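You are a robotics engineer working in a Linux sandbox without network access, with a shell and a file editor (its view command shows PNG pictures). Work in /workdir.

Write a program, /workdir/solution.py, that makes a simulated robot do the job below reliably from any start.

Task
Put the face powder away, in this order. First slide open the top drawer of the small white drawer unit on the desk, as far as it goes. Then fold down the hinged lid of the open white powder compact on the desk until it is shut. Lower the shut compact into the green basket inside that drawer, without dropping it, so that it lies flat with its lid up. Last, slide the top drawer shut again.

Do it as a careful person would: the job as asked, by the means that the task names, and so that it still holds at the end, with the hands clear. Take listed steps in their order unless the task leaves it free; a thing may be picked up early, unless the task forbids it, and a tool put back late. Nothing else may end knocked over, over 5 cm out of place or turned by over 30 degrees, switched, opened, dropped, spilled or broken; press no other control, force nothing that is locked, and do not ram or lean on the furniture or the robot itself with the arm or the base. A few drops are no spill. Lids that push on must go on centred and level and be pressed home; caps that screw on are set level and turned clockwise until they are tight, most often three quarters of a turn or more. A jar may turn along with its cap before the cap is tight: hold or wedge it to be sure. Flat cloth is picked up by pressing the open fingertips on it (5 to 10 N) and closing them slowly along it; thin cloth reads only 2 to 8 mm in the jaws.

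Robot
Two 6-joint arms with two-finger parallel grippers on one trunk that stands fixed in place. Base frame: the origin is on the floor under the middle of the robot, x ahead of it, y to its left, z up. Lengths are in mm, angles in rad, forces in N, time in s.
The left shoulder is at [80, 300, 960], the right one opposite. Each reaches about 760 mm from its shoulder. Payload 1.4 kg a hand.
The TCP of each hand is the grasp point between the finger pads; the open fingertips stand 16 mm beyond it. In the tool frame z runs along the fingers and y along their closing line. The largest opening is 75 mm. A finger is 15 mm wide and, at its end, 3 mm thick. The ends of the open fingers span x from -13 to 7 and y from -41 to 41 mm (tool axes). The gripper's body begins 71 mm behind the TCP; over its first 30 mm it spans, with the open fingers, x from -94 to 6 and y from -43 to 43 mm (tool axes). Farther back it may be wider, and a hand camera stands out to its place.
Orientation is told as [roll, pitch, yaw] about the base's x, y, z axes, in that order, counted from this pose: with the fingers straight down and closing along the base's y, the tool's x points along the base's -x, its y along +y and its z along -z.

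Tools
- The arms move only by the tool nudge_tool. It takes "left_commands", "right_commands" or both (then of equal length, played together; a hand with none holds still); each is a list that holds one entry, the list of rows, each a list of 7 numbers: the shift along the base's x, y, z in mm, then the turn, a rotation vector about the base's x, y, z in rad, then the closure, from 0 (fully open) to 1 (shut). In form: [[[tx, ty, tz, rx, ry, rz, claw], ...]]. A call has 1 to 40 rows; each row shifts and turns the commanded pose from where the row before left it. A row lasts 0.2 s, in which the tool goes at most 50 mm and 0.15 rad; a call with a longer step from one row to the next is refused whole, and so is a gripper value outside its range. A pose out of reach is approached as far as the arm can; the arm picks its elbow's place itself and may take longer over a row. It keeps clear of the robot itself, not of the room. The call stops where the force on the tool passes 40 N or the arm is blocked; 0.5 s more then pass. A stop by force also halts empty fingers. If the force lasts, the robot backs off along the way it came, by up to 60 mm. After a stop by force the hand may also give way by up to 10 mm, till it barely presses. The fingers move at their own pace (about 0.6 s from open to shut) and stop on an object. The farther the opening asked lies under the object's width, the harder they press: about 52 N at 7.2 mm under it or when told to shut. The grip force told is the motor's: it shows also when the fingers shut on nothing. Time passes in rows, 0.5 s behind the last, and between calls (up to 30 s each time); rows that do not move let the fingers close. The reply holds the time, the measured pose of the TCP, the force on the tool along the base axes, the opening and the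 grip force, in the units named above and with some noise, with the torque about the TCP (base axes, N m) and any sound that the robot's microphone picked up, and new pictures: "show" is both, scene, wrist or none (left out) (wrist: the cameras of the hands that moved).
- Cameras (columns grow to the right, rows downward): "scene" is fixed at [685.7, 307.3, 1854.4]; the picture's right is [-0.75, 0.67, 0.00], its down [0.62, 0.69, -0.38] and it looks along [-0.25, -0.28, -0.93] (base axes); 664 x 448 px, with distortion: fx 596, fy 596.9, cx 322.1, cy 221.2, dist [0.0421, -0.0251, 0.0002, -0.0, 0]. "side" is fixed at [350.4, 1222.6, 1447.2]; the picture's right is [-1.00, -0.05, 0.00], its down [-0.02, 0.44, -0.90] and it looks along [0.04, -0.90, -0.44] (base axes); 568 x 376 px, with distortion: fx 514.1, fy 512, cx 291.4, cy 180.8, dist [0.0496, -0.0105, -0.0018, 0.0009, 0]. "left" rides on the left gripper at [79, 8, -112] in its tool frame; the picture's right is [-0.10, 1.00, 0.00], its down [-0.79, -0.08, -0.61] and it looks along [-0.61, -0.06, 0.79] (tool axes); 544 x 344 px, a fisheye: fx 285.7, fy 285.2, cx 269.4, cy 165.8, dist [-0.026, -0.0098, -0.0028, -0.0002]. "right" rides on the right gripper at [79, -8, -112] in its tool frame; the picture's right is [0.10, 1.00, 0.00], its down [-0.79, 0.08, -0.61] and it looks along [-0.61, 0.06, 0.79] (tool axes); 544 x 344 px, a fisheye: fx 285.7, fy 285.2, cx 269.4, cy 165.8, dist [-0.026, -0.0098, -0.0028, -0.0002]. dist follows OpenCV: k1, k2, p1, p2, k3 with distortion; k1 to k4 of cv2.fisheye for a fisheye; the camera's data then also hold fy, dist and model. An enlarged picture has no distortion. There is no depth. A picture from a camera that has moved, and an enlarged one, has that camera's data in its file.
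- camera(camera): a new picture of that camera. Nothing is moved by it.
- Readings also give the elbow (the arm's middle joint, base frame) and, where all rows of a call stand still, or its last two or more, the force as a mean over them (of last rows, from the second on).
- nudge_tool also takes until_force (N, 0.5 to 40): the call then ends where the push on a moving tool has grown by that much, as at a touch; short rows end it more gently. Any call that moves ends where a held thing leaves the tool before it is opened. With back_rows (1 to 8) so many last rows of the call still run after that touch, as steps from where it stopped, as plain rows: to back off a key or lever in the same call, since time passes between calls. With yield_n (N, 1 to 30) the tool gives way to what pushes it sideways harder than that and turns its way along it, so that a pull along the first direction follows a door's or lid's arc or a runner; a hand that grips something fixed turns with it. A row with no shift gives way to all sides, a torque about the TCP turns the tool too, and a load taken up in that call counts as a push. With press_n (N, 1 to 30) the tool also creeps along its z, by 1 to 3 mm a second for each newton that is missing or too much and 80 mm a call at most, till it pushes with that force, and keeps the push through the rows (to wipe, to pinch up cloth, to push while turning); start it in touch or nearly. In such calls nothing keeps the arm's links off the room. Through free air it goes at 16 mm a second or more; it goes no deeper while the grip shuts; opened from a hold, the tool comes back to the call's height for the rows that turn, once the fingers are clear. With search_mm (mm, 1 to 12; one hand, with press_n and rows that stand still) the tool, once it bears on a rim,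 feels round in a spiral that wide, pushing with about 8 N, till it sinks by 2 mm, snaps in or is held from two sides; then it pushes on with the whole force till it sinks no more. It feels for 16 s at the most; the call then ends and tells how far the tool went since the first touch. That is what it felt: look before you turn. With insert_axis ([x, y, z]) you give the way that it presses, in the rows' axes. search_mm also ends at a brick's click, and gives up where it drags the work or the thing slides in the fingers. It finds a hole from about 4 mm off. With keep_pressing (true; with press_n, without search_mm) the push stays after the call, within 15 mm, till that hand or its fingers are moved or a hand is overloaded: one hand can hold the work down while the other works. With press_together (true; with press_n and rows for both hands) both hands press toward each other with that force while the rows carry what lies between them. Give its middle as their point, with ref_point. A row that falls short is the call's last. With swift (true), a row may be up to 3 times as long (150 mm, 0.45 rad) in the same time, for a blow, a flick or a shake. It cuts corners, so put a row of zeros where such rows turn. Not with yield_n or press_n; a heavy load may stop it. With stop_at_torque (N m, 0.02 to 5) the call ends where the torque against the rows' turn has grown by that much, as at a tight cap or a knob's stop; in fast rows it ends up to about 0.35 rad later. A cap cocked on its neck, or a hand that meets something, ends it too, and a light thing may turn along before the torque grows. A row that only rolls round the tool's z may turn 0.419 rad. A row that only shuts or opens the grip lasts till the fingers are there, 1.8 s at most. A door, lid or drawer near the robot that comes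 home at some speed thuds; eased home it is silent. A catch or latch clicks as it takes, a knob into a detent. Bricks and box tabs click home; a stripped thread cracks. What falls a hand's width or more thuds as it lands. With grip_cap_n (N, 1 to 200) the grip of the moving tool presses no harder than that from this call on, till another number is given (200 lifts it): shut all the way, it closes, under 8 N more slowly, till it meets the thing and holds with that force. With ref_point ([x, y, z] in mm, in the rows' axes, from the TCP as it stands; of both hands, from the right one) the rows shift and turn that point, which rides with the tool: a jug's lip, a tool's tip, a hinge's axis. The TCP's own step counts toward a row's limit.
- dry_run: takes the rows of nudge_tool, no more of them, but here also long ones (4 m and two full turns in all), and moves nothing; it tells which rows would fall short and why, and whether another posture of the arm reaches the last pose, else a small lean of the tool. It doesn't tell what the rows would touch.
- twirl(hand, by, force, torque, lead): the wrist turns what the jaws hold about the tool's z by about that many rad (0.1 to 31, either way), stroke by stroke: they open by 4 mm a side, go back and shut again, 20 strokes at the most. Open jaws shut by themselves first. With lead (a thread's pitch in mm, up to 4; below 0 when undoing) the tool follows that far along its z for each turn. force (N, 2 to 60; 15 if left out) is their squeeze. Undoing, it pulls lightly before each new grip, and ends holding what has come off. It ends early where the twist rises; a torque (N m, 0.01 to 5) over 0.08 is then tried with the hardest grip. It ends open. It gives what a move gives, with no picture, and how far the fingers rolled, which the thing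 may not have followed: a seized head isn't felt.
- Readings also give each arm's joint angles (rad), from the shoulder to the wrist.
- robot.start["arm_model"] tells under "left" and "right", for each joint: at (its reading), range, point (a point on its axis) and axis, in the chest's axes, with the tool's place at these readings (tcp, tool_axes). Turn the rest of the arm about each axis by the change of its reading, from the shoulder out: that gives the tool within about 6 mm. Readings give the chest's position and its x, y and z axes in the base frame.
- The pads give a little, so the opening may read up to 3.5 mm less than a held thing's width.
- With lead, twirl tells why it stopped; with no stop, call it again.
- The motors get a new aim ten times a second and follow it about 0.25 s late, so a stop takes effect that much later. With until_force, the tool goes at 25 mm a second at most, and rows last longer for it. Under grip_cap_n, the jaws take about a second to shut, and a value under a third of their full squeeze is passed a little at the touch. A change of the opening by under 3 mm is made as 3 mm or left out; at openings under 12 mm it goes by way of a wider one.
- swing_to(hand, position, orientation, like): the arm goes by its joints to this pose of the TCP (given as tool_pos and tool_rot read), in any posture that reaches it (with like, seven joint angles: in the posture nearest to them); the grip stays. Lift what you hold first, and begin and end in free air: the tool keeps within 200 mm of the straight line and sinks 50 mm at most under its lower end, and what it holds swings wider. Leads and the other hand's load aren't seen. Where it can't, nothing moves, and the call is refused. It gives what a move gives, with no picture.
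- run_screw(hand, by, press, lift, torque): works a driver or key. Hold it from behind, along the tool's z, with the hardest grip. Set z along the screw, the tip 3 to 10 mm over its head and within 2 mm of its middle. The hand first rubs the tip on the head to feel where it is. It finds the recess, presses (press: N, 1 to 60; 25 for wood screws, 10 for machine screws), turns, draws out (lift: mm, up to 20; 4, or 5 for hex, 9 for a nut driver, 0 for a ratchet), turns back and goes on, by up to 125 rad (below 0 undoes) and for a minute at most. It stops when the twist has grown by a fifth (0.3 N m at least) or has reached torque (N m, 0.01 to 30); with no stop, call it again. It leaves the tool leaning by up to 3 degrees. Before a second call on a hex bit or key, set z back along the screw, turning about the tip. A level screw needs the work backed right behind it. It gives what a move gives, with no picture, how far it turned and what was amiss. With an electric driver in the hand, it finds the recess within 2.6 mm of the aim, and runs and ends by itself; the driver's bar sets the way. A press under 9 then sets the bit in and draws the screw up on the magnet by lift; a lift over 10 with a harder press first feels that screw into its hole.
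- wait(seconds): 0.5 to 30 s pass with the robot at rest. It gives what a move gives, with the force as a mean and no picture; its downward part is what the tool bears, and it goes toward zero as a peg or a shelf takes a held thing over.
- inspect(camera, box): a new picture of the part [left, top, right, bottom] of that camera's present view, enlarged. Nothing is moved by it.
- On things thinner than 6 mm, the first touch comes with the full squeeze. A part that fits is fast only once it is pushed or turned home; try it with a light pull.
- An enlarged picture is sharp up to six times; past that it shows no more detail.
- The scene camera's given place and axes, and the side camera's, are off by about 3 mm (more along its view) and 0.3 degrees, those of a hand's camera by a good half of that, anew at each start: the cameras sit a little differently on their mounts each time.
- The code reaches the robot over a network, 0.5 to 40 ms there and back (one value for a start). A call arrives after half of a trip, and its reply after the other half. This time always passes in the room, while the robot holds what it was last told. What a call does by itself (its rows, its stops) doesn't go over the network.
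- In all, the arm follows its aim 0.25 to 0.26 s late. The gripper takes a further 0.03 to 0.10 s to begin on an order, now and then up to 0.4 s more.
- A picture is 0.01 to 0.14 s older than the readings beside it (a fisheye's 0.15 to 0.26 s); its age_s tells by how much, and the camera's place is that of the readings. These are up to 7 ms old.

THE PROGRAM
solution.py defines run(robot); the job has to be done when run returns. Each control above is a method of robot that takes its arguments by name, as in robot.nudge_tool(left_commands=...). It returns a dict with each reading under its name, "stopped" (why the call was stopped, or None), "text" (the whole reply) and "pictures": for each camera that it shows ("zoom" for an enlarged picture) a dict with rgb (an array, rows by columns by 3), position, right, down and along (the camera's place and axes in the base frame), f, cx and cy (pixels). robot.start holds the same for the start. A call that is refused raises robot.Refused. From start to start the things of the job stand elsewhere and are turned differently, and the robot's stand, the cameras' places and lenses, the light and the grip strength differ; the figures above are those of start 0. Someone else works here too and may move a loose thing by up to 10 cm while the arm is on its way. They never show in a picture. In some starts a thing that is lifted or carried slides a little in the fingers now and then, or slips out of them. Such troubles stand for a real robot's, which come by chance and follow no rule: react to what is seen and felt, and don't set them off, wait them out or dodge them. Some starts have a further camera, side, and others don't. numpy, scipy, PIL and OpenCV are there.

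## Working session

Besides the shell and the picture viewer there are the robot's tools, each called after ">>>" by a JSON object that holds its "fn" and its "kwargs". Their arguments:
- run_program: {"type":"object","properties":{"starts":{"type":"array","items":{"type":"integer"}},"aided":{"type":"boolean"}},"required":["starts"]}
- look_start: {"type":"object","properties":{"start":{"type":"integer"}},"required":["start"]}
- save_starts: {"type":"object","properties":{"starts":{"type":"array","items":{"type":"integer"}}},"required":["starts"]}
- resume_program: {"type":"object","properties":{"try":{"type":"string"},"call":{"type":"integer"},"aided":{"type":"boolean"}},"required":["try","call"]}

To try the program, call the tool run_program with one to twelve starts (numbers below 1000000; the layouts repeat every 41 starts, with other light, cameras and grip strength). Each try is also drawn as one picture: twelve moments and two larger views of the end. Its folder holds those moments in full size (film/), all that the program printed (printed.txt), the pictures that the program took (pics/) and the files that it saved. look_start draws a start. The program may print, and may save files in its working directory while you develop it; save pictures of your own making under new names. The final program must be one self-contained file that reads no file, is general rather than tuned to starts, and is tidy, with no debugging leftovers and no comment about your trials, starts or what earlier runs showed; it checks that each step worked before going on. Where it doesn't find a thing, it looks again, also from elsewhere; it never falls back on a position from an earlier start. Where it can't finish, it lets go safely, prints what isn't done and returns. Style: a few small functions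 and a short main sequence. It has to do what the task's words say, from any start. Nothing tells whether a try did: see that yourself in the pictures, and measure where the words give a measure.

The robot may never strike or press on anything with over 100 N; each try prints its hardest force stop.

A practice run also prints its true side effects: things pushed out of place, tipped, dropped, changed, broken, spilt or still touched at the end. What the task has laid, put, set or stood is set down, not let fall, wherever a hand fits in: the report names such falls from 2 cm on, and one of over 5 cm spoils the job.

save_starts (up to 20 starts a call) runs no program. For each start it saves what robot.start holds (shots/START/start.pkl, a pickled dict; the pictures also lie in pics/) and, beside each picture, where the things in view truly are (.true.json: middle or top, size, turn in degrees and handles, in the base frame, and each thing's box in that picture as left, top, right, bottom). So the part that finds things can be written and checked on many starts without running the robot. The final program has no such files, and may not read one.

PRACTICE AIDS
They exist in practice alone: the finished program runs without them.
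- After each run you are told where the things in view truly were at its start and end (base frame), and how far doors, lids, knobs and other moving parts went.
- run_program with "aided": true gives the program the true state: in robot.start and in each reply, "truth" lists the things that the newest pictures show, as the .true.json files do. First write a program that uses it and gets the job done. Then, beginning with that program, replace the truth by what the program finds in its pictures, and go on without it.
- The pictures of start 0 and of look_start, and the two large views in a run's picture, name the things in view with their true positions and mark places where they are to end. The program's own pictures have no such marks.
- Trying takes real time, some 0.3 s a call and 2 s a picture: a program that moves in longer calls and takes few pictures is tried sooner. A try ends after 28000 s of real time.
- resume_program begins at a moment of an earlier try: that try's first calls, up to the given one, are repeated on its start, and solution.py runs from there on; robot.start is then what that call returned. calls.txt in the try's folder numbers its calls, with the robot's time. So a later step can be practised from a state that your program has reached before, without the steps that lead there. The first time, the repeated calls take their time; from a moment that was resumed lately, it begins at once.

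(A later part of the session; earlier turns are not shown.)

```bash
cd /workdir && cat dev/p2_vision.py
```

```text
from p1_base import *
# ---------------------------------------------------------------- what things look like
# A model is a list of (faces, shade), painted in order; x points to the thing's front.
# Its first part outlines what is compared; a part without a shade (a mirror) is left out.

def compact_model(lid):
    def swung(faces):
        return faces @ turn(-lid, Y).T + [-30, 0, 8]
    return [(np.vstack([box((-39, -39, -3), (39, 39, 14)), swung(box((0, -39, -7), (69, 39, 11)))]), 0),
            (box((-30, -30, 0), (30, 30, 8)), 1), (box((-22, -23, 8), (22, 23, 8))[:1], 0.25),
            (swung(box((0, -30, 0), (60, 30, 4))), 1), (swung(box((8, -23, 0), (53, 23, 0))[1:2]), 0.3),
            (swung(box((9, -19, 0), (48, 19, 0))[1:2]), None),
            (swung(box((0, 8, 4), (60, 30, 4))[:1]), 0.25)]


def unit_model(_):
    def strip(depth, half, low, high):
        return box((depth, -half, low), (depth, half, high))[2:3]
    parts = [(strip(-33, 160, -146, 66), 1)]
    for z in (-96, 0):
        parts += [(strip(-33, 148, z - 37, z + 44), 0), (strip(-28, 127, z - 33, z + 26), 0.45),
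                  (strip(-24, 141, z + 25, z + 32), 0.9), (strip(-27, 24, z + 9, z + 22), 0.7),
                  (strip(0, 38, z - 2, z + 4), 0.9)]
    return parts


def basket_model(_):
    angles = np.arange(12) // 3 * 90 * DEG + np.arange(12) % 3 * 45 * DEG
    middles = np.repeat([[1, 1, 0], [-1, 1, 0], [-1, -1, 0], [1, -1, 0]], 3, axis=0)
    rim = middles * [46.5, 63.5, 0] + 16 * heading(angles) + 54 * Z
    foot = middles * [42, 57.5, 0] + 10 * heading(angles)
    walls = np.stack([foot, np.roll(foot, -1, 0), np.roll(rim, -1, 0), rim], axis=1)
    return [(box((-80, -97, -5), (80, 97, 62)), 0), (walls, 0.75), (walls[:, ::-1], 0.75),
            (box((-52, -67, 0), (52, 67, 0))[:1], 1)]


def whiteness(red, green, blue):
    return np.minimum(red, blue) - np.maximum(red, 2 * green - red)


def brightness(red, green, blue):
    return red + green + blue


def greenness(red, green, blue):
    return np.clip(green - np.maximum(red, blue) + 0.3 * (green - red), 0, 0.3)


NOTHING = Thing(0 * Z, 0.0)
Kind = namedtuple("Kind", "model feature level middle radius grain")
COMPACT = Kind(compact_model, whiteness, DESK, np.array([-10, 0, 20]), 70, 14)
UNIT = Kind(unit_model, brightness, HANDLE, np.array([-30, 0, -40]), 180, 14)
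BASKET = Kind(basket_model, greenness, FLOOR, np.array([0, 0, 35]), 125, 30)


# ---------------------------------------------------------------- finding them

def paint(parts, axes, origin, rays, soft):
    """The shades that rays from the camera meet on a model, and how far it covers them."""
    image, cover = np.zeros(len(rays), np.float32), None
    for faces, shade in parts:
        corners = faces @ axes.T + origin
        edges = unit(np.cross(np.roll(corners, -1, 1), corners))
        edges = edges[dot(edges[:, 0], corners[:, 2]) > 0].astype(np.float32)
        inside = np.clip(0.5 + edges @ rays.T / np.float32(soft), 0, 1)
        across = np.maximum(inside[:, :2] + inside[:, 2:] - 1, 0)
        share = np.minimum((across[:, 0] * across[:, 1]).sum(0), 1)
        if shade is None:
            cover *= 1 - share
        else:
            image += share * (shade - image)
            cover = share if cover is None else cover
    return image, cover


def detail(image, weight, sigma):
    """An image without its slow changes, which come from the light."""
    weight = weight.astype(np.float32)
    return (image - cv2.GaussianBlur(image * weight, (0, 0), sigma) / (cv2.GaussianBlur(weight, (0, 0), sigma) + 1e-6)) * weight


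def alike(one, other, within):
    return (norm(one.at - other.at) < within and abs(wrap(one.yaw - other.yaw)) < within * DEG
            and abs(one.lid - other.lid) < 45 * DEG)


class View:
    """A new picture from a hand's camera, with the hand itself blanked out."""

    def __init__(self, hand, screens=()):
        self.picture = picture = hand.nudge(show="wrist")["pictures"][hand.name]
        self.eye, self.tool = np.array(picture["position"]), hand.at
        self.rgb = np.log(picture["rgb"].astype(np.float32) + 6)
        rows, columns = np.indices(self.rgb.shape[:2])
        hidden = (np.hypot(columns - picture["cx"], rows - picture["cy"]) > 0.93 * picture["f"]).astype(np.uint8)
        parts = [np.column_stack(grid([-94, -45, 4], np.linspace(-50, 50, 7), [-66, -85]))]
        parts += [finger(side, hand.gap).reshape(6, 9, 3)[:, first:first + 4].reshape(-1, 3)
                  for side in (-1, 1) for first in (0, 3, 6)]
        if hand.carries():
            load = box((-34, -31, -3), (34, 31, 15)).reshape(-1, 3) + [OVERHANG, 0, -grasp_height(hand.level)]
            parts.append(load @ leaning(0, hand.level))
        for points in [part @ hand.axes.T + hand.at for part in parts] + list(screens):
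            cv2.fillConvexPoly(hidden, cv2.convexHull(self.pixels(points - self.eye).astype(np.int32)), 1)
        self.known = 1 - cv2.dilate(hidden, np.ones((11, 11))).astype(np.float32)

    def pixels(self, rays):
        x, y, z = np.array([self.picture[key] for key in ("right", "down", "along")]) @ rays.T
        off = np.hypot(x, y) + 1e-9
        angle = np.minimum(np.arctan2(off, z), 1.3)
        scale = angle * np.polyval([*self.picture["dist"][::-1], 1], angle ** 2) / off
        return np.column_stack([self.picture["cx"] + self.picture["f"] * x * scale,
                                self.picture["cy"] + self.picture["fy"] * y * scale]).astype(np.float32)

    def patch(self, kind, middle, half, pitch, blur):
        """Rays through a square round a place, pitch mm apart; what they see; where that is known; its softness."""
        sight = middle - self.eye
        right = unit(np.cross(self.picture["down"], sight))
        steps = np.arange(-half, half + 1) * pitch
        rays = sight + steps[:, None] * right + steps[:, None, None] * unit(np.cross(sight, right))
        where = self.pixels(rays.reshape(-1, 3)).reshape(len(steps), -1, 2)
        sigma = blur * pitch / norm(sight) * self.picture["f"]
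        seen = kind.feature(*cv2.split(self.rgb)) * self.known
        seen, known = (cv2.remap(cv2.GaussianBlur(layer, (0, 0), sigma), where, None, cv2.INTER_LINEAR)
                       for layer in (seen, self.known))
        return rays, seen / (known + 1e-3), known > 0.7, np.hypot(3 * sigma, 3) / self.picture["f"]

    def search(self, kind, places, yaws, lids=(0,), rolls=(0,), tries=6):
        """The best match of a model near any of the places."""
        pitch, found = kind.radius / 18, []
        for place in places:
            rays, seen, known, soft = self.patch(kind, place + kind.middle * Z, 28, pitch, 0.7)
            seen = detail(seen, known, kind.grain / pitch)
            if seen[14:-14, 14:-14].max() < 0.04:
                continue
            inner = unit(rays[10:-10, 10:-10]).reshape(-1, 3).astype(np.float32)
            layers = [known * seen ** power for power in range(3)]
            for yaw, lid, roll in zip(*grid(yaws, lids, rolls)):
                tilt = roll * heading(yaw)
                drawn, cover = (layer.reshape(37, 37) for layer in
                                paint(kind.model(lid), turn(1, tilt) @ turn(yaw, Z), place - self.eye, inner, soft))
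                drawn = detail(drawn, cover, kind.grain / pitch)
                both, in_seen, in_drawn = (cv2.matchTemplate(layers[i], cover * drawn ** (2 - i), cv2.TM_CCORR)
                                           for i in (1, 2, 0))
                evidence = (np.maximum(both, 0) ** 2 / (np.abs(in_seen * in_drawn) + 0.02)) ** 2 * in_drawn
                row, column = np.unravel_index(evidence.argmax(), evidence.shape)
                at = place + rays[row + 18, column + 18] - rays[28, 28]
                found.append(Thing(self.tool + (at - self.tool) @ turn(1, tilt), yaw, lid, tilt, 0, evidence.max()))
        best = []
        for thing in sorted(found, key=lambda thing: -thing.evidence):
            if len(best) < tries and not any(alike(thing, other, 30) for other in best):
                best.append(thing)
        return max((self.fit(kind, thing) for thing in best), key=lambda thing: thing.evidence, default=NOTHING)

    def follow(self, kind, thing):
        """Find a thing again near where it was."""
        found = self.fit(kind, thing)
        if found.score < 0.92:
            spread = np.array([-12, 0, 12]) * DEG
            lids = thing.lid + spread if thing.lid else [0]
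            found = max(found, self.search(kind, [thing.at], thing.yaw + spread, lids, tries=2), key=lambda thing: thing.evidence)
        return found

    def fit(self, kind, thing):
        """Refine a guess. The thing stands upright, so a tilt in the picture is the error of the hand's reading."""
        state = np.r_[self.tool + turn(1, thing.tilt) @ (thing.at - self.tool), thing.yaw, thing.lid, thing.tilt[:2]]
        steps = np.array([3, 3, 3, 0.05, 0.1, 0.05, 0.05])

        def told(state):
            tilt = np.append(state[5:], 0)
            return Thing(self.tool + (state[:3] - self.tool) @ turn(1, tilt), state[3], state[4], tilt)

        def drawn(state, rays):
            axes = turn(1, np.append(state[5:], 0)) @ turn(state[3], Z)
            return paint(kind.model(state[4]), axes, state[:3] - self.eye, rays, soft)

        def pattern(state):
            image = np.zeros(used.shape, np.float32)
            image[used] = drawn(state, rays[used])[0]
            return detail(image, used, kind.grain / pitch)[used]

        def misfit(change):
            trial = state + (change - 10) * steps
            doubts = np.r_[(told(trial).at[2] - kind.level) / 8, trial[5:] / (3 * DEG)]
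            return np.r_[25 * (unit(pattern(trial)) - seen), doubts, (change - 10) / 15]

        for half in (20, 45):
            pitch = kind.radius / half
            rays, seen, known, soft = self.patch(kind, state[:3] + turn(state[3], Z) @ kind.middle, half, pitch, 0.6)
            rays = unit(rays).astype(np.float32)
            used = known & (drawn(state, rays.reshape(-1, 3))[1].reshape(known.shape) > 0.5)
            if used.sum() < 60:
                return NOTHING
            seen = unit(detail(seen, used, kind.grain / pitch)[used])
            result = least_squares(misfit, np.full(7, 10.0), diff_step=0.005, max_nfev=15, ftol=2e-3)
            state = state + (result.x - 10) * steps
        score = max(0, 1 - result.cost / 25 ** 2)
        return told(state)._replace(score=score, evidence=score ** 4 * norm(pattern(state) * pitch) ** 2)
```

```bash
cd /workdir && cat dev/p3_plan.py dev/p4_task.py; cat dev/build.py
```

```text
from p2_vision import *
# ---------------------------------------------------------------- planning the left arm's poses
# These functions take arrays of tool poses: at (n, 3) and axes (n, 3, 3).

HAND_BALLS = np.array([[x, y, -86, 17] for x in (-85, -45, -5) for y in (-35, 35)]
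                      + [[-44, 0, -120, 33], [-44, 0, -160, 33], [20, 4, -116, 9], [50, 6, -117, 9], [86, 9, -121, 19]])


def carried(points, at, axes):
    return at[:, None] + points @ axes.swapaxes(1, 2)


def seen_from(thing, points):
    """Points in a thing's own level frame; heights stay as they are."""
    return (points - thing.at * [1, 1, 0]) @ turn(thing.yaw, Z)


def posture(hand, at, axes):
    """How far the joints are from their limits (as mm), and balls (x, y, z, radius) that enclose hand and forearm."""
    wrist = at + axes @ [-44, 0, -166.7]
    radial = unit((wrist - hand.base) * [1, 1, 0])
    side = np.cross(Z, radial)
    link = unit(axes[..., 2] - dot(axes[..., 2], side)[:, None] * side)
    front, joint, shoulder = np.cross(link, side), wrist - 73.8 * link, hand.base + 20 * radial
    reach = norm(joint - shoulder, axis=1)
    pitch = np.arctan2(joint[:, 2] - shoulder[:, 2], dot(joint - shoulder, radial))
    bend = np.arccos(np.minimum(reach / 516, 1))
    elbow = shoulder + 264 * (np.cos(pitch + bend)[:, None] * radial + np.sin(pitch + bend)[:, None] * Z)
    flex = pitch - bend - np.arctan2(link[:, 2], dot(link, radial)) - 13.8 * DEG
    roll = np.arccos(np.clip(-dot(axes[..., 0], front), -1, 1))
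    spare = np.min([516 - reach, reach - 100, 250 * (88 * DEG - abs(flex)), 150 * (118 * DEG - roll),
                    250 * (pitch + bend + 28 * DEG), 250 * (0.95 - abs(dot(axes[..., 2], side)))], axis=0)
    arm = np.stack([wrist + 50 * front] + [joint + share * (elbow - joint) for share in (0, 0.25, 0.5, 0.75)], axis=1)
    centres = np.concatenate([carried(HAND_BALLS[:, :3], at, axes), arm], axis=1)
    return spare, centres, np.r_[HAND_BALLS[:, 3], 40, 40, 32, 32, 32]


def room(hand, at, axes, drawer, gap=40):
    """The least distance of the arm from its limits, the desk, the open drawers and the robot's trunk."""
    spare, centres, radii = posture(hand, at, axes)
    over_desk = (centres[..., 2] - radii).min(1) - DESK
    tips = carried(np.vstack([finger(-1, gap), finger(1, gap)])[::2], at, axes)
    points, radii = np.concatenate([centres, tips], axis=1), np.r_[radii, np.zeros(tips.shape[1])]
    local = seen_from(drawer, points)
    clear = np.min([outside(local, (-700, -145, 0), (-22, 145, HANDLE + 33)),
                    outside(local, (-30, -50, 0), (4, 50, HANDLE + 5)),
                    outside(local, (-700, 165, 0), (-130, 400, HANDLE + 110)),
                    outside(points - hand.base, (-200, -800, -160), (110, 132, -97))], axis=0)
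    return np.min([spare + 10, over_desk, (clear - radii).min(1)], axis=0)


def cheapest(cost, space, wanted=30):
    """The index of the best candidate, given what each costs and how much room it leaves."""
    best = np.argmin(cost + np.maximum(wanted - space, 0) ** 2 / 8)
    if space[best] < -5:
        raise Failed("the arm has no room to work there")
    return best


def between(start, end, shares):
    spin = Rotation.from_matrix(end[1] @ start[1].T).as_rotvec()
    return start[0] + np.outer(shares, end[0] - start[0]), turn(shares, spin) @ start[1]


def travel(hand, at, axes, drawer, **options):
    """Move through free air: straight if that is clear, else by a point in front of the drawer."""
    start, end = (hand.at, hand.axes), (at, axes)
    ahead = work_spot(hand, drawer) * [1, 1, 0]
    places = [ahead + (DESK + height) * Z for height in (170, 250, 330)]
    places += [pose[0] * [1, 1, 0] + out * heading(drawer.yaw) + max(at[2], hand.at[2]) * Z
               for pose in (start, end) for out in (0, 70)]
    stances = [hand.axes, axes, leaning(0, 15 * DEG), leaning(-20 * DEG, 45 * DEG)]
    routes = [[end]] + [[(place, stance), end] for place in places for stance in stances]
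    spaces, lengths = [], []
    for route in routes:
        legs = [between(a, b, np.linspace(0.1, 0.9, 7)) for a, b in zip([start] + route, route)]
        spaces.append(room(hand, *map(np.concatenate, zip(*legs)), drawer, hand.gap).min())
        lengths.append(sum(norm(b[0] - a[0]) + 100 * norm(b[1] - a[1]) for a, b in zip([start] + route, route)))
    for pose in routes[cheapest(np.array(lengths) / 20, np.array(spaces))]:
        hand.go(*pose, **options)


def work_spot(hand, drawer):
    """The place on the desk in front of the open drawer where the arm has room on all sides."""
    arc = hand.base * [1, 1, 0] + 365 * heading(np.arange(-45, 46) * DEG) + DESK * Z
    return arc[np.argmin(abs(seen_from(drawer, arc)[:, 0] - 175))]


def look_at(hand, target, distance, drawer, screens=()):
    """Bring the camera to where it sees a place from as steeply above as it can."""
    swing, lean, roll, aside, far = grid(np.array([-20, 0, 20]) * DEG, np.arange(0, 61, 10) * DEG,
                                         np.arange(-100, 101, 25) * DEG, [-0.5, 0, 0.5], np.array([0.85, 1, 1.15]))
    axes = leaning(hand.bearing_to(target) + swing, lean, roll)
    sight = unit(np.column_stack([np.full_like(aside, -0.38), aside, np.full_like(aside, 0.92)]))
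    at = target - dot(axes, ([79, 8, -112] + sight * (far * distance)[:, None])[:, None])
    slant = np.arccos(-dot(axes[:, 2], sight)) / DEG
    cost = np.maximum(slant, 15) + 60 * abs(far - 1) + 12 * abs(aside) + 5 * norm(axes - hand.axes, axis=(1, 2))
    best = cheapest(cost, room(hand, at, axes, drawer, 75), 40)
    travel(hand, at[best], axes[best], drawer, gap=None if hand.carries() else 75)
    return View(hand, screens)


def lid_pose(hinge, yaw, lid, side, lean, reach=48):
    """The tool pose that pinches the lid by its faces, reach mm from the hinge."""
    frame = turn(yaw, Z) @ turn(-lid, Y)
    pinch = turn(side * 90 * DEG, X) @ turn(-90 * DEG, Y) @ turn(-lean, Y)
    return hinge + frame @ [reach, 0, 2], frame @ pinch


def hinge_of(compact):
    return compact.at + turn(compact.yaw, Z) @ [-30, 0, 8]


def plan_pinch(hand, compact, drawer):
    """Choose the way round and the leans for pinching the lid: (lid angle, side, lean)."""
    lid, side, lean = grid(np.arange(40, 121, 5) * DEG, [-1, 1], np.arange(-15, 46, 5) * DEG)
    axes = lid_pose(0, compact.yaw, lid, side, lean)[1]
    at = np.tile(lid_pose(hinge_of(compact), compact.yaw, compact.lid, 1, 0)[0], (len(lid), 1))
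    space = np.minimum(room(hand, at, axes, drawer), room(hand, at - 55 * axes[..., 2], axes, drawer))
    best = cheapest((0.7 * abs(lid - compact.lid + 5 * DEG) + 0.5 * abs(lean)) / DEG, space)
    return lid[best], side[best], lean[best]


def plan_carry(hand, compact, drawer, side, lean):
    """Tool poses that bring the pinched compact to the work spot, turn it, and fold its lid as far as there is room."""
    share, spot = np.linspace(0, 1, 7), work_spot(hand, drawer) + (compact.at[2] - DESK) * Z
    lids, start = np.arange(compact.lid, FOLDED, -14 * DEG), hinge_of(compact)
    paths, costs, spaces = [], [], []
    for aslant, way_round, late in zip(*grid(np.array([20, 33, 45]) * DEG, [0, 1], [1, 2, 3])):
        swing = wrap(hand.bearing_to(spot) + np.pi + side * aslant - compact.yaw)
        swing -= way_round * np.copysign(2 * np.pi, swing)
        end = hinge_of(Thing(spot, compact.yaw + swing))
        hinges = start + np.outer(np.minimum(1.5 * share, 1), end - start) + 14 * Z
        carry = lid_pose(hinges, compact.yaw + swing * share ** late, np.full(7, compact.lid), side, lean)
        fold = lid_pose(end, compact.yaw + swing, np.append(lids, FOLDED), side, lean)
        space = room(hand, *fold, drawer, 4)
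        count = max(1, np.cumprod(space > 8).sum())
        paths.append(list(zip(*carry)) + list(zip(*fold))[:count])
        costs.append(abs(swing) + 20 * (count < len(space)))
        spaces.append(min(room(hand, *carry, drawer, 4)[1:].min(), space[:count].min() + 10))
    return paths[cheapest(np.array(costs), np.array(spaces))]


def from_wall(points, half, corner, top, thick):
    """Distance of points from the wall of an open box with rounded corners."""
    beyond = abs(points[..., :2]) - half + corner
    across = abs(norm(np.maximum(beyond, 0), axis=-1) + np.minimum(beyond.max(-1), 0) - corner) - thick
    above = points[..., 2] - top
    return np.hypot(np.maximum(across, 0), np.maximum(above, 0)) + np.minimum(np.maximum(across, above), 0)


def room_in_basket(hand, at, axes, basket, drawer):
    """The least distance of the arm from its limits and from the walls of basket and drawer."""
    spare, centres, radii = posture(hand, at, axes)
    tips = carried(np.vstack([finger(side, 66).reshape(6, 9, 3)[[1, 5], 1:] for side in (-1, 1)]).reshape(-1, 3), at, axes)
    local = seen_from(basket, tips)
    taper = np.clip((basket.at[2] + 54 - local[..., 2:]) / 6, 0, 9)
    in_basket = from_wall(local, [61, 78] - taper, 16, basket.at[2] + 54, 2).min(1)
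    local = seen_from(drawer, np.concatenate([centres, tips], axis=1))
    in_drawer = np.minimum(from_wall(local + [228, 0, 0], [200, 137], 20, basket.at[2] + 64, 6),
                           outside(local, (-30, -42, 0), (4, 42, basket.at[2] + 36))) - np.r_[radii, np.zeros(tips.shape[1])]
    return np.min([1.5 * spare + 4, in_basket + 8, in_drawer.min(1)], axis=0)


def plan_landing(hand, basket, drawer, yaws=None):
    """Where and how the compact is set down in the basket: (TCP, heading, lean)."""
    yaws = hand.bearing_to(basket.at) + np.arange(-40, 41, 5) * DEG if yaws is None else yaws
    level = hand.level or 32 * DEG
    yaw, lean, x, y = grid(yaws, level + np.arange(-12, 13, 3) * DEG, np.arange(-20, 21, 4), np.arange(-35, 36, 5))
    middle = basket.at + np.column_stack([x, y, 0 * x]) @ turn(basket.yaw, Z).T
    spread = 32 * (abs(np.cos(yaw - basket.yaw)) + abs(np.sin(yaw - basket.yaw)))
    on_floor = np.minimum(52 - abs(x), 67 - abs(y)) - spread
    yaw, lean, middle, on_floor = (values[on_floor > 0] for values in (yaw, lean, middle, on_floor))
    at = middle - OVERHANG * heading(yaw) + np.outer(grasp_height(lean), Z)
    space = np.minimum(room_in_basket(hand, at, leaning(yaw, lean), basket, drawer), on_floor + 8)
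    best = cheapest(abs(lean - level) / DEG * (0.5 if hand.level else 0.1), space, 22)
    return at[best], yaw[best], lean[best]


def plan_descent(hand, at, yaw, lean):
    """Tool poses from a view of the basket down to the landing; higher up the hand has to lean more to reach."""
    path = []
    for rise, back in ((88, 45), (66, 0), (40, 0), (18, 0)):
        point, leans = at + rise * Z - back * heading(yaw), lean + np.arange(0, 31, 2) * DEG
        spare = posture(hand, np.tile(point, (len(leans), 1)), leaning(yaw, leans))[0]
        path.append((point, leaning(yaw, leans[np.argmax(np.minimum(spare, 4 + rise / 10))])))
    return path + [(at, leaning(yaw, lean))]
from p3_plan import *
# ---------------------------------------------------------------- the drawer (right hand)

def facing_drawer(yaw):
    """Level fingers, one over the other, turned so that the camera looks squarely at a front that faces yaw."""
    return leaning(yaw - 147 * DEG, 90 * DEG, 90 * DEG)


def find_handle(hand):
    """Find the shut top drawer, looking from one place after another."""
    for x, y, yaw in ((470, -20, 135), (450, -120, 135), (500, 60, 135), (470, -20, 160), (500, 40, 110)):
        hand.go(np.array([x, y, HANDLE + 25]), facing_drawer(yaw * DEG), gap=75)
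        view = View(hand)
        ahead, aside = grid(np.arange(230, 480, 45), [-70, 0, 70])
        places = view.eye * [1, 1, 0] - np.column_stack([ahead, aside, 0 * ahead]) @ turn(yaw * DEG, Z).T + HANDLE * Z
        found = view.search(UNIT, places, (yaw + np.array([-10, 10])) * DEG, rolls=np.array([-6, 0, 6]) * DEG)
        if found.score > 0.62 and found.evidence > 350:
            hand.go(found.at + 110 * heading(found.yaw), facing_drawer(found.yaw))
            found = View(hand).fit(UNIT, found)
            if found.score > 0.6:
                return found
    raise Failed("the drawer unit was not found")


def take_handle(hand, handle, axes):
    """Put the fingers over and under the bar and shut them; reach farther if they meet nothing."""
    out = heading(handle.yaw)
    hand.go(handle.at + 40 * out, axes, within=4, gap=50)
    for depth in (5, 20, 45, 70):
        hand.go(handle.at - depth * out, axes, within=7, pace=10)
        if 3 < hand.grip(200) < 13:
            return
        hand.nudge(gap=50)
    raise Failed("the fingers did not get hold of the handle")


def slide(hand, way, length):
    """Slide the held drawer till it stands at its stop, and let go. Tells where the handle is, and the way it went."""
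    start, stuck = hand.at, 0.0
    while stuck < (3 if norm(hand.force) > 22 else 30) and hand.gap > 3 and not hand.stopped:
        before, went, lag = hand.at, norm(hand.at - start), hand.strain @ way
        if went > 60:
            way = unit((hand.at - start) * [1, 1, 0])
        step = np.clip(length - 15 - went - lag, 7, 60)
        hand.nudge(way * (lag + step) - hand.strain, pace=step / 7)
        moved = (hand.at - before) @ way
        stuck = stuck + step - moved if moved < step / 2 and went > 60 else 0.0
    hand.nudge(way * min(hand.strain @ way, 8) - hand.strain, pace=10)
    end = hand.at
    hand.nudge(gap=50)
    return end, way


def open_drawer(hand):
    """Pull the top drawer out to its stop. Tells the handle's place when shut and when open."""
    hand.go(np.array([400, -250, HANDLE + 55]), leaning(5 * DEG, 40 * DEG, 20 * DEG))
    shut = find_handle(hand)
    axes = turn(1, shut.tilt) @ facing_drawer(shut.yaw)
    handle = shut
    for _ in range(3):
        take_handle(hand, handle, axes)
        if handle is shut:
            shut = shut._replace(at=hand.at)
        end, way = slide(hand, heading(handle.yaw), TRAVEL - norm(hand.at - shut.at))
        handle = shut._replace(at=end, yaw=bearing(way))
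        hand.go(end + 55 * way, axes, pace=15)
        if norm(end - shut.at) > TRAVEL - 15:
            for pose in way_clear(handle):
                hand.go(*pose)
            return shut, handle
    raise Failed("the drawer does not come out all the way")


def shut_drawer(hand, shut, handle):
    """Push the drawer home."""
    axes = turn(1, shut.tilt) @ facing_drawer(shut.yaw)
    for pose in way_clear(handle)[::-1]:
        hand.go(*pose, gap=50)
    hand.go(handle.at + 55 * heading(handle.yaw), axes)
    for _ in range(3):
        take_handle(hand, handle, axes)
        end = slide(hand, -heading(handle.yaw), norm(hand.at - shut.at))[0]
        handle = handle._replace(at=end)
        hand.go(end + 110 * heading(handle.yaw), axes, pace=20)
        if (end - shut.at) @ heading(handle.yaw) < 8:
            return
    raise Failed("the drawer does not go home")


def way_clear(handle):
    """Poses that lead the right hand from the open drawer's handle out of the left hand's way."""
    return [(handle.at + 55 * heading(handle.yaw) + 110 * Z, leaning(10 * DEG, 60 * DEG, 60 * DEG)),
            (np.array([320, -360, HANDLE + 80]), leaning(0, 20 * DEG))]


# ---------------------------------------------------------------- the compact (left hand)

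def find_compact(hand, drawer, near):
    """Search the desk for the compact, from near on, till a close look shows it plainly."""
    aims = [near] + [work_spot(hand, drawer) + [x, y, 0] for x, y in ((-70, -60), (60, 70), (-60, 90), (70, -70), (-90, -170))]
    while aims:
        aim = aims.pop(0)
        x, y = grid(np.arange(-140, 141, 70), np.arange(-210, 211, 70))
        places = aim * [1, 1, 0] + np.column_stack([x, y, DESK + 0 * x])
        view = look_at(hand, aim, 320, drawer)
        for _ in range(2):
            found = view.search(COMPACT, places[seen_from(drawer, places)[:, 0] > -20],
                                np.arange(0, 360, 20) * DEG, np.array([0, 45, 100]) * DEG)
            if found.evidence < 200:
                break
            if norm(found.at - aim) < 50 and found.score > 0.8 and found.evidence > 300:
                return found
            aim, places = found.at, found.at[None]
            view = look_at(hand, aim, 290, drawer)
    raise Failed("the compact was not found")


def close_in(hand, compact, pose, offsets, **options):
    """Go to pose(compact) by way of the offsets, looking at each. Tells None, with the hand raised, if it has moved."""
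    for offset in offsets:
        at, axes = pose(compact)
        hand.go(at + offset, turn(1, compact.tilt) @ axes, within=3, pace=15 if offset.any() else 7, **options)
        seen = View(hand).follow(COMPACT, compact)
        if seen.score < 0.7 or not alike(seen, compact, 30 if offset.any() else 10):
            hand.go(hand.at + offsets[0] - offset + 10 * Z, pace=15)
            return None
        compact = seen
    return compact


def holds(hand, compact, force, least, most):
    """Shut the fingers on the compact. Tells how it shows in them, or None if they don't have it as planned."""
    if least < hand.grip(force) < most:
        seen = View(hand).follow(COMPACT, compact)
        return seen if seen.score > 0.65 and alike(seen, compact, 16) else None


def fold_lid(hand, compact, drawer):
    """Pinch the lid, bring the compact to the work spot and fold the lid most of the way down."""
    lid, side, lean = plan_pinch(hand, compact, drawer)

    def pose(compact):
        return lid_pose(hinge_of(compact), compact.yaw, compact.lid, 1, 0)[0], lid_pose(0, compact.yaw, lid, side, lean)[1]

    at, axes = pose(compact)
    travel(hand, at - 55 * axes[:, 2], axes, drawer)
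    compact = close_in(hand, compact, pose, [-55 * axes[:, 2], 0 * Z], gap=45)
    if not compact:
        return
    shift = 48 * (np.cos(compact.lid) - np.cos(lid)) * heading(compact.yaw)
    pinched = compact._replace(at=compact.at + shift, lid=lid)
    if holds(hand, pinched, 20, 1, 7):
        for at, axes in plan_carry(hand, pinched, drawer, side, lean):
            hand.go(at, axes, pace=18)
            if hand.stopped or hand.gap < 1:
                break
        else:
            hand.go(at, axes, pace=18)
    hand.nudge(gap=12)
    hand.go(hand.at - 45 * hand.axes[:, 2] + 5 * Z, pace=15)
    hand.go(hand.at + 40 * Z)


def press_lid(hand, compact, drawer):
    """Press the lid home with the shut fingertips. Tells whether its catch holds."""
    yaw, lean = grid(hand.bearing_to(compact.at) + np.arange(-60, 61, 15) * DEG, np.array([12, 20, 30]) * DEG)

    def spot(compact, reach):
        return hinge_of(compact) + turn(compact.yaw, Z) @ [reach, 0, 21]

    space = room(hand, np.tile(spot(compact, 48), (len(yaw), 1)), leaning(yaw, lean), drawer)
    best = cheapest((lean + 0.2 * abs(wrap(yaw - compact.yaw - np.pi))) / DEG, space)
    axes = leaning(yaw[best], lean[best])
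    travel(hand, spot(compact, 40) + 65 * Z, axes, drawer)
    compact = close_in(hand, compact, lambda seen: (spot(seen, 40), axes), [65 * Z], gap=75)
    if not compact:
        return False
    hand.go(spot(compact, 48 - 14 * np.sin(compact.lid)) + (12 + 55 * np.sin(compact.lid)) * Z, within=3, gap=0, grip_cap_n=40)
    hand.heard, hand.strain = "", 0 * Z
    hand.go(spot(compact, 48), pace=5)
    while "click" not in hand.heard and hand.force[2] < 31 and hand.strain[2] > -90 and not hand.stopped:
        hand.nudge(-6 * Z, pace=3)
    hand.nudge(60 * Z - hand.strain, pace=20)
    hand.nudge(gap=75)
    shut = compact._replace(lid=0.0)
    seen = View(hand).follow(COMPACT, shut)
    return "click" in hand.heard or seen.score > 0.8 and alike(seen, shut, 12)


def shut_compact(hand, drawer, near, latched=False):
    """Find the compact and work on its lid till that is latched. Tells where the compact then lies."""
    for _ in range(12):
        compact = find_compact(hand, drawer, near)
        near = compact.at
        if compact.lid > FOLDED + 11 * DEG:
            fold_lid(hand, compact, drawer)
            near, latched = (hand.at + 60 * hand.axes[:, 2]) * [1, 1, 0] + DESK * Z, False
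        elif compact.lid > 12 * DEG or not latched:
            latched = press_lid(hand, compact, drawer)
        else:
            return compact
    raise Failed("the lid does not shut")


def pick_up(hand, compact, drawer, lean):
    """Take the shut compact by two of its sides, with the hand leaning as it will in the basket."""
    quarter = np.arange(4) * 90 * DEG

    def pose(compact, quarter):
        yaw = compact.yaw + quarter
        return compact.at - OVERHANG * heading(yaw) + grasp_height(lean) * Z, leaning(yaw, lean)

    quarter = quarter[cheapest(abs(wrap(compact.yaw + quarter - hand.bearing_to(compact.at))) / DEG / 5,
                               room(hand, *pose(compact, quarter), drawer, 75), 20)]
    at, axes = pose(compact, quarter)
    travel(hand, at + 65 * Z, axes, drawer, gap=75)
    compact = close_in(hand, compact, lambda seen: pose(seen, quarter), [65 * Z, 22 * Z, 0 * Z])
    if compact:
        hand.nudge((pose(compact, quarter)[0][2] - hand.at[2] - 4) * Z, pace=4)
        if holds(hand, compact, 30, 54, 63):
            hand.level = lean
        else:
            hand.nudge(gap=75)
        hand.go(hand.at + 55 * Z, pace=12)


# ---------------------------------------------------------------- the basket (left hand)

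def front_wall(drawer):
    """Pieces of the open drawer's front, a little oversize, to blank out in pictures."""
    return [box((-36, y, HANDLE - 40), (-20, y + 50, HANDLE + 36)).reshape(-1, 3) @ turn(drawer.yaw, Z).T
            + drawer.at * [1, 1, 0] for y in range(-150, 150, 50)]


def find_basket(hand, drawer):
    """Look down into the open drawer till the green basket shows plainly."""
    x, y = grid([-220, -155, -90], [-60, 0, 60])
    places = np.column_stack([x, y, FLOOR + 0 * x]) @ turn(drawer.yaw, Z).T + drawer.at * [1, 1, 0]
    aim = places[4] + 35 * heading(drawer.yaw) + 30 * Z
    for attempt in range(4):
        found = look_at(hand, aim, 270 + 25 * attempt, drawer).search(BASKET, places, np.arange(0, 180, 15) * DEG)
        if found.score > 0.8:
            return found
        aim = (found.at if found.score > 0.5 else places[2 * attempt]) + 30 * Z
    raise Failed("the green basket was not found")


def hover(hand, basket, drawer):
    """Carry the compact to just before the basket. Tells where the basket shows from there, and the landing."""
    before = NOTHING
    for _ in range(4):
        at, yaw, lean = plan_landing(hand, basket, drawer)
        travel(hand, *plan_descent(hand, at, yaw, lean)[0], drawer, pace=25)
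        seen = View(hand, front_wall(drawer)).follow(BASKET, basket)
        if seen.score > 0.8 and alike(seen, basket, 28):
            return seen, plan_landing(hand, seen, drawer, yaw + np.array([-5, 0, 5]) * DEG)
        if norm(basket.at - before.at) < 20 or not hand.carries():
            return basket, (at, yaw, lean)
        before, basket = basket, find_basket(hand, drawer)
    raise Failed("the green basket does not stay where it is")


def lower(hand, path):
    """Follow the path down, let go at its end and come back. Tells where the camera was if the hand is held up."""
    hand.strain, held_up = 0 * Z, None
    for stage, (at, axes) in enumerate(path[1:], 1):
        hand.go(at, axes, within=4, tries=2, pace=8)
        if hand.stopped or hand.at[2] > at[2] + 14 or not hand.carries():
            held_up = hand.at + hand.axes @ HAND_BALLS[-1, :3]
            break
    else:
        hand.nudge(-7 * Z, pace=3)
        hand.nudge(gap=68)
    hand.nudge(8 * Z - hand.strain, pace=12)
    for pose in path[stage - 1::-1]:
        hand.go(*pose, pace=12)
    return held_up


def lay_down(hand, basket, drawer):
    """Lay the carried compact on the basket's floor. Tells where the basket is."""
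    for _ in range(5):
        basket, landing = hover(hand, basket, drawer)
        camera = lower(hand, plan_descent(hand, *landing))
        if not hand.carries():
            return basket
        off_wall = seen_from(drawer, camera)[0] + 28
        if abs(off_wall) < 40:
            drawer = drawer._replace(at=drawer.at + 0.7 * off_wall * heading(drawer.yaw))
    raise Failed("the hand does not get down into the basket")


def lies_in_basket(hand, basket, drawer):
    """Look whether the compact lies shut and flat, lid up, with the green basket all round it."""
    x, y = grid([-35, 35], [-35, 35])
    for distance in (240, 280):
        view = look_at(hand, basket.at + 30 * Z, distance, drawer)
        compact = view.search(COMPACT._replace(level=FLOOR), basket.at + np.column_stack([x, y, 0 * x]), np.arange(0, 360, 20) * DEG)
        if compact.score > 0.75 and compact.lid < 10 * DEG:
            _, green, known, _ = view.patch(BASKET, view.tool + turn(1, compact.tilt) @ (compact.at - view.tool), 12, 4, 1)
            ring = known & (abs(np.hypot(*np.indices(known.shape) - 12) - 11.5) < 1)
            if np.sum(green[ring] > 0.1) > 0.6 * ring.sum():
                return True
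    return False


def stow(hand, compact, basket, drawer):
    """Put the shut compact in the basket; if it gets away, find it on the desk and begin again."""
    for _ in range(6):
        pick_up(hand, compact, drawer, plan_landing(hand, basket, drawer)[2])
        lifted = hand.level is not None
        if hand.carries():
            basket = lay_down(hand, basket, drawer)
            if lies_in_basket(hand, basket, drawer):
                return
        compact = shut_compact(hand, drawer, compact.at, latched=not lifted)
    raise Failed("the compact does not stay in the fingers")


# ---------------------------------------------------------------- the job

def let_go(hand, drawer):
    """Put back on the desk what the hand carries, and open it."""
    if hand.carries():
        spot = work_spot(hand, drawer)
        at, axes = spot + grasp_height(hand.level) * Z, leaning(hand.bearing_to(spot), hand.level)
        travel(hand, at + 50 * Z, axes, drawer)
        hand.go(at - 5 * Z, within=8, tries=2, pace=6)
    if hand.claw == 1:
        hand.nudge(gap=75 if hand.gap > 20 else 25)
        hand.go(hand.at - 60 * hand.axes[:, 2], pace=15)


def run(robot):
    left, right = Hand(robot, "left"), Hand(robot, "right")
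    aside = np.array([290, 480, HANDLE + 50]), leaning(20 * DEG, 10 * DEG)
    steps, drawer = ["open the drawer", "shut the compact", "lay it in the basket", "shut the drawer"], None
    try:
        left.go(*aside)
        shut, handle = open_drawer(right)
        drawer = handle._replace(at=handle.at - 8 * heading(handle.yaw))
        steps.pop(0)
        basket = find_basket(left, drawer)
        compact = shut_compact(left, drawer, work_spot(left, drawer) - 30 * (X + Y))
        steps.pop(0)
        stow(left, compact, basket, drawer)
        steps.pop(0)
        travel(left, *aside, drawer)
        shut_drawer(right, shut, handle)
    except (Failed, robot.Refused) as error:
        print(f"Not done: {', '.join(steps)} ({error})")
        for hand in (left, right):
            let_go(hand, drawer)
import sys,re
src=''
for f in('p1_base','p2_vision','p3_plan','p4_task'):
    t=re.sub(r'^from p\d_\w+ import \*\n','\n\n',open(f'/workdir/dev/{f}.py').read()); src+=t
if 'final' not in sys.argv:
    src+='''

_run = run
def run(robot):
    import sys; sys.path.insert(0, '/workdir/dev')
    from wrap import Logged
    robot = Logged(robot); robot.watch(View, dict(COMPACT=COMPACT, UNIT=UNIT, BASKET=BASKET))
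    try: _run(robot)
    finally: robot.dump()
'''
open('/workdir/solution.py','w').write(src); compile(src,'s','exec'); print(len(src.splitlines()),'lines')
```

```bash
cd /workdir && python3 dev/build.py && cat dev/wrap.py dev/c.sh dev/fits.py; ls runs | tail -20
```

```text
892 lines
import pickle, numpy as np, sys, time, traceback
np.set_printoptions(precision=1,suppress=True,linewidth=170)
class Logged:
    def __init__(s,robot):
        s.r=robot; s.start=robot.start; s.Refused=robot.Refused; s.log=[('start',{},robot.start)]; s.truth={}; s.n=0; s.lines=[]; s.fits=[]
        s.note(robot.start)
    def note(s,r):
        for t in r.get('truth',[]): s.truth[t['name']]=t
    def brief(s,r):
        T={t['name']:t for t in r.get('truth',[])}; o=''
        if 'face drawer' in T: o+=f" D{T['face drawer']['now']:.0f}"
        c=T.get('setting powder compact')
        if c: o+=f" C{[int(v) for v in c['centre']]} y{(c['yaw']+90)%360-180:.0f} t{c['tilt']}"
        c=T.get('setting powder compact lid')
        if c: o+=f" L{c['now']:.0f}"
        c=T.get('green basket')
        if c: o+=f" B{[int(v) for v in c['centre'][:2]]} y{c['yaw']:.0f}"
        return o.replace(', ',',')
    def __getattr__(s,name):
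        def call(**k):
            f=sys._getframe(1); names=[]
            while f and f.f_code.co_name!='run': names.append(f.f_code.co_name); f=f.f_back
            tag='/'.join([n for n in names[::-1] if n not in('nudge','__init__','go','shut_compact','stow')][-2:])
            r=getattr(s.r,name)(**k); s.n+=1
            s.log.append((tag,k,r)); s.note(r)
            line=f"{s.n:3d} {tag}"
            for h in('left','right'):
                if h+'_commands' in k:
                    d=np.sum(k[h+'_commands'][0],0)
                    line+=f" t{r['clock']:.0f} d{d[:3].round().astype(int).tolist()} p{np.round(r[h+'_tool_pos']).astype(int).tolist()} F{np.round(r[h+'_force']).astype(int).tolist()} g{r[h+'_finger_gap']:.0f}".replace(', ',',')
            ex=[f'!{a}: {str(v)[:50]}' for a,v in r.items() if not any(w in a for w in ('_tool_','_force','_torque','_gap','_joint','_elbow','chest','allow','truth','pictures','text','clock','stopped','taken',' force'))]
            s.lines.append(' '.join([line,('!'+r['stopped'][:110] if r['stopped'] else ''),*ex,s.brief(r) if r.get('pictures') else '']))
            return r
        return call
    def watch(s,View,kinds):
        depth=[0]
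        for m in('fit','search','follow'):
            def wrapped(v,kind,*a,_f=getattr(View,m),_m=m,**k):
                depth[0]+=1
                try: t=_f(v,kind,*a,**k)
                finally: depth[0]-=1
                if not depth[0]:
                    name=[n for n,x in kinds.items() if x.model is kind.model][0]
                    s.fits.append((s.n,name,tuple(t),np.packbits(v.known>0)))
                    s.lines.append(f"      = {_m} {name} {t.at.round().astype(int).tolist()} y{(np.degrees(t.yaw)+180)%360-180:.0f} L{np.degrees(t.lid):.0f} tilt{np.degrees(t.tilt[:2])} s{t.score:.2f} e{t.evidence:.0f}".replace(', ',','))
                return t
            setattr(View,m,wrapped)
    def dump(s):
        pickle.dump([(t,k,{a:b for a,b in r.items() if a!='text'}) for t,k,r in s.log],open('log.pkl','wb'))
        pickle.dump(s.fits,open('fits.pkl','wb'))
        open('trace.txt','w').write('\n'.join(s.lines)+'\n')
sed -E 's/ !stops so far: [0-9]+, the hardest at [0-9]+ N//; s/ D320//; s/fold_lid\//fl\//; s/find_compact\/look_at/fc/; s/ d\[0,0,0\]//; s/ +$//; s/^ +/ /' | cut -c1-${1:-150}
import sys; sys.path.insert(0,'/workdir/dev')
from vt import *
import p2_vision
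def fitsheet(runs,names=None,calls=None,cols=5,w=360,cropk=None):
    ims=[];nm=[]
    for run in runs:
        L=log(run); F=pickle.load(open(glob.glob(f'/workdir/runs/{run}*/fits.pkl')[0],'rb'))
        for n,name,t,kn in F:
            if (names and name not in names) or (calls and n not in calls): continue
            r=L[n][2]; v=view(r,list(r['pictures'])[0]); v.known=np.unpackbits(kn)[:v.known.size].reshape(v.known.shape).astype(np.float32)
            t=Thing(*t); K=getattr(p2_vision,name); im=overlay(v,K,t if t.score>0 else None)
            ims.append(crop(v,im,t,K,cropk) if cropk and t.score>0 else im); nm.append(f'{run[-2:]} {n} {t.score:.2f}')
    sheet(ims,cols,w,names=nm)
if __name__=='__main__':
    a=sys.argv
    fitsheet(a[1].split(','),a[2].split(',') if len(a)>2 and a[2]!='-' else None,[int(x) for x in a[3].split(',')] if len(a)>3 and a[3]!='-' else None,int(a[4]) if len(a)>4 else 5,int(a[5]) if len(a)>5 else 360)
007_start1
008_start0
009_start0
010_start2
010_start3
010_start4
010_start6
011_start3
012_start0
012_start1
012_start2
012_start3
013_start10
013_start11
013_start4
013_start5
013_start6
013_start7
013_start8
013_start9
```

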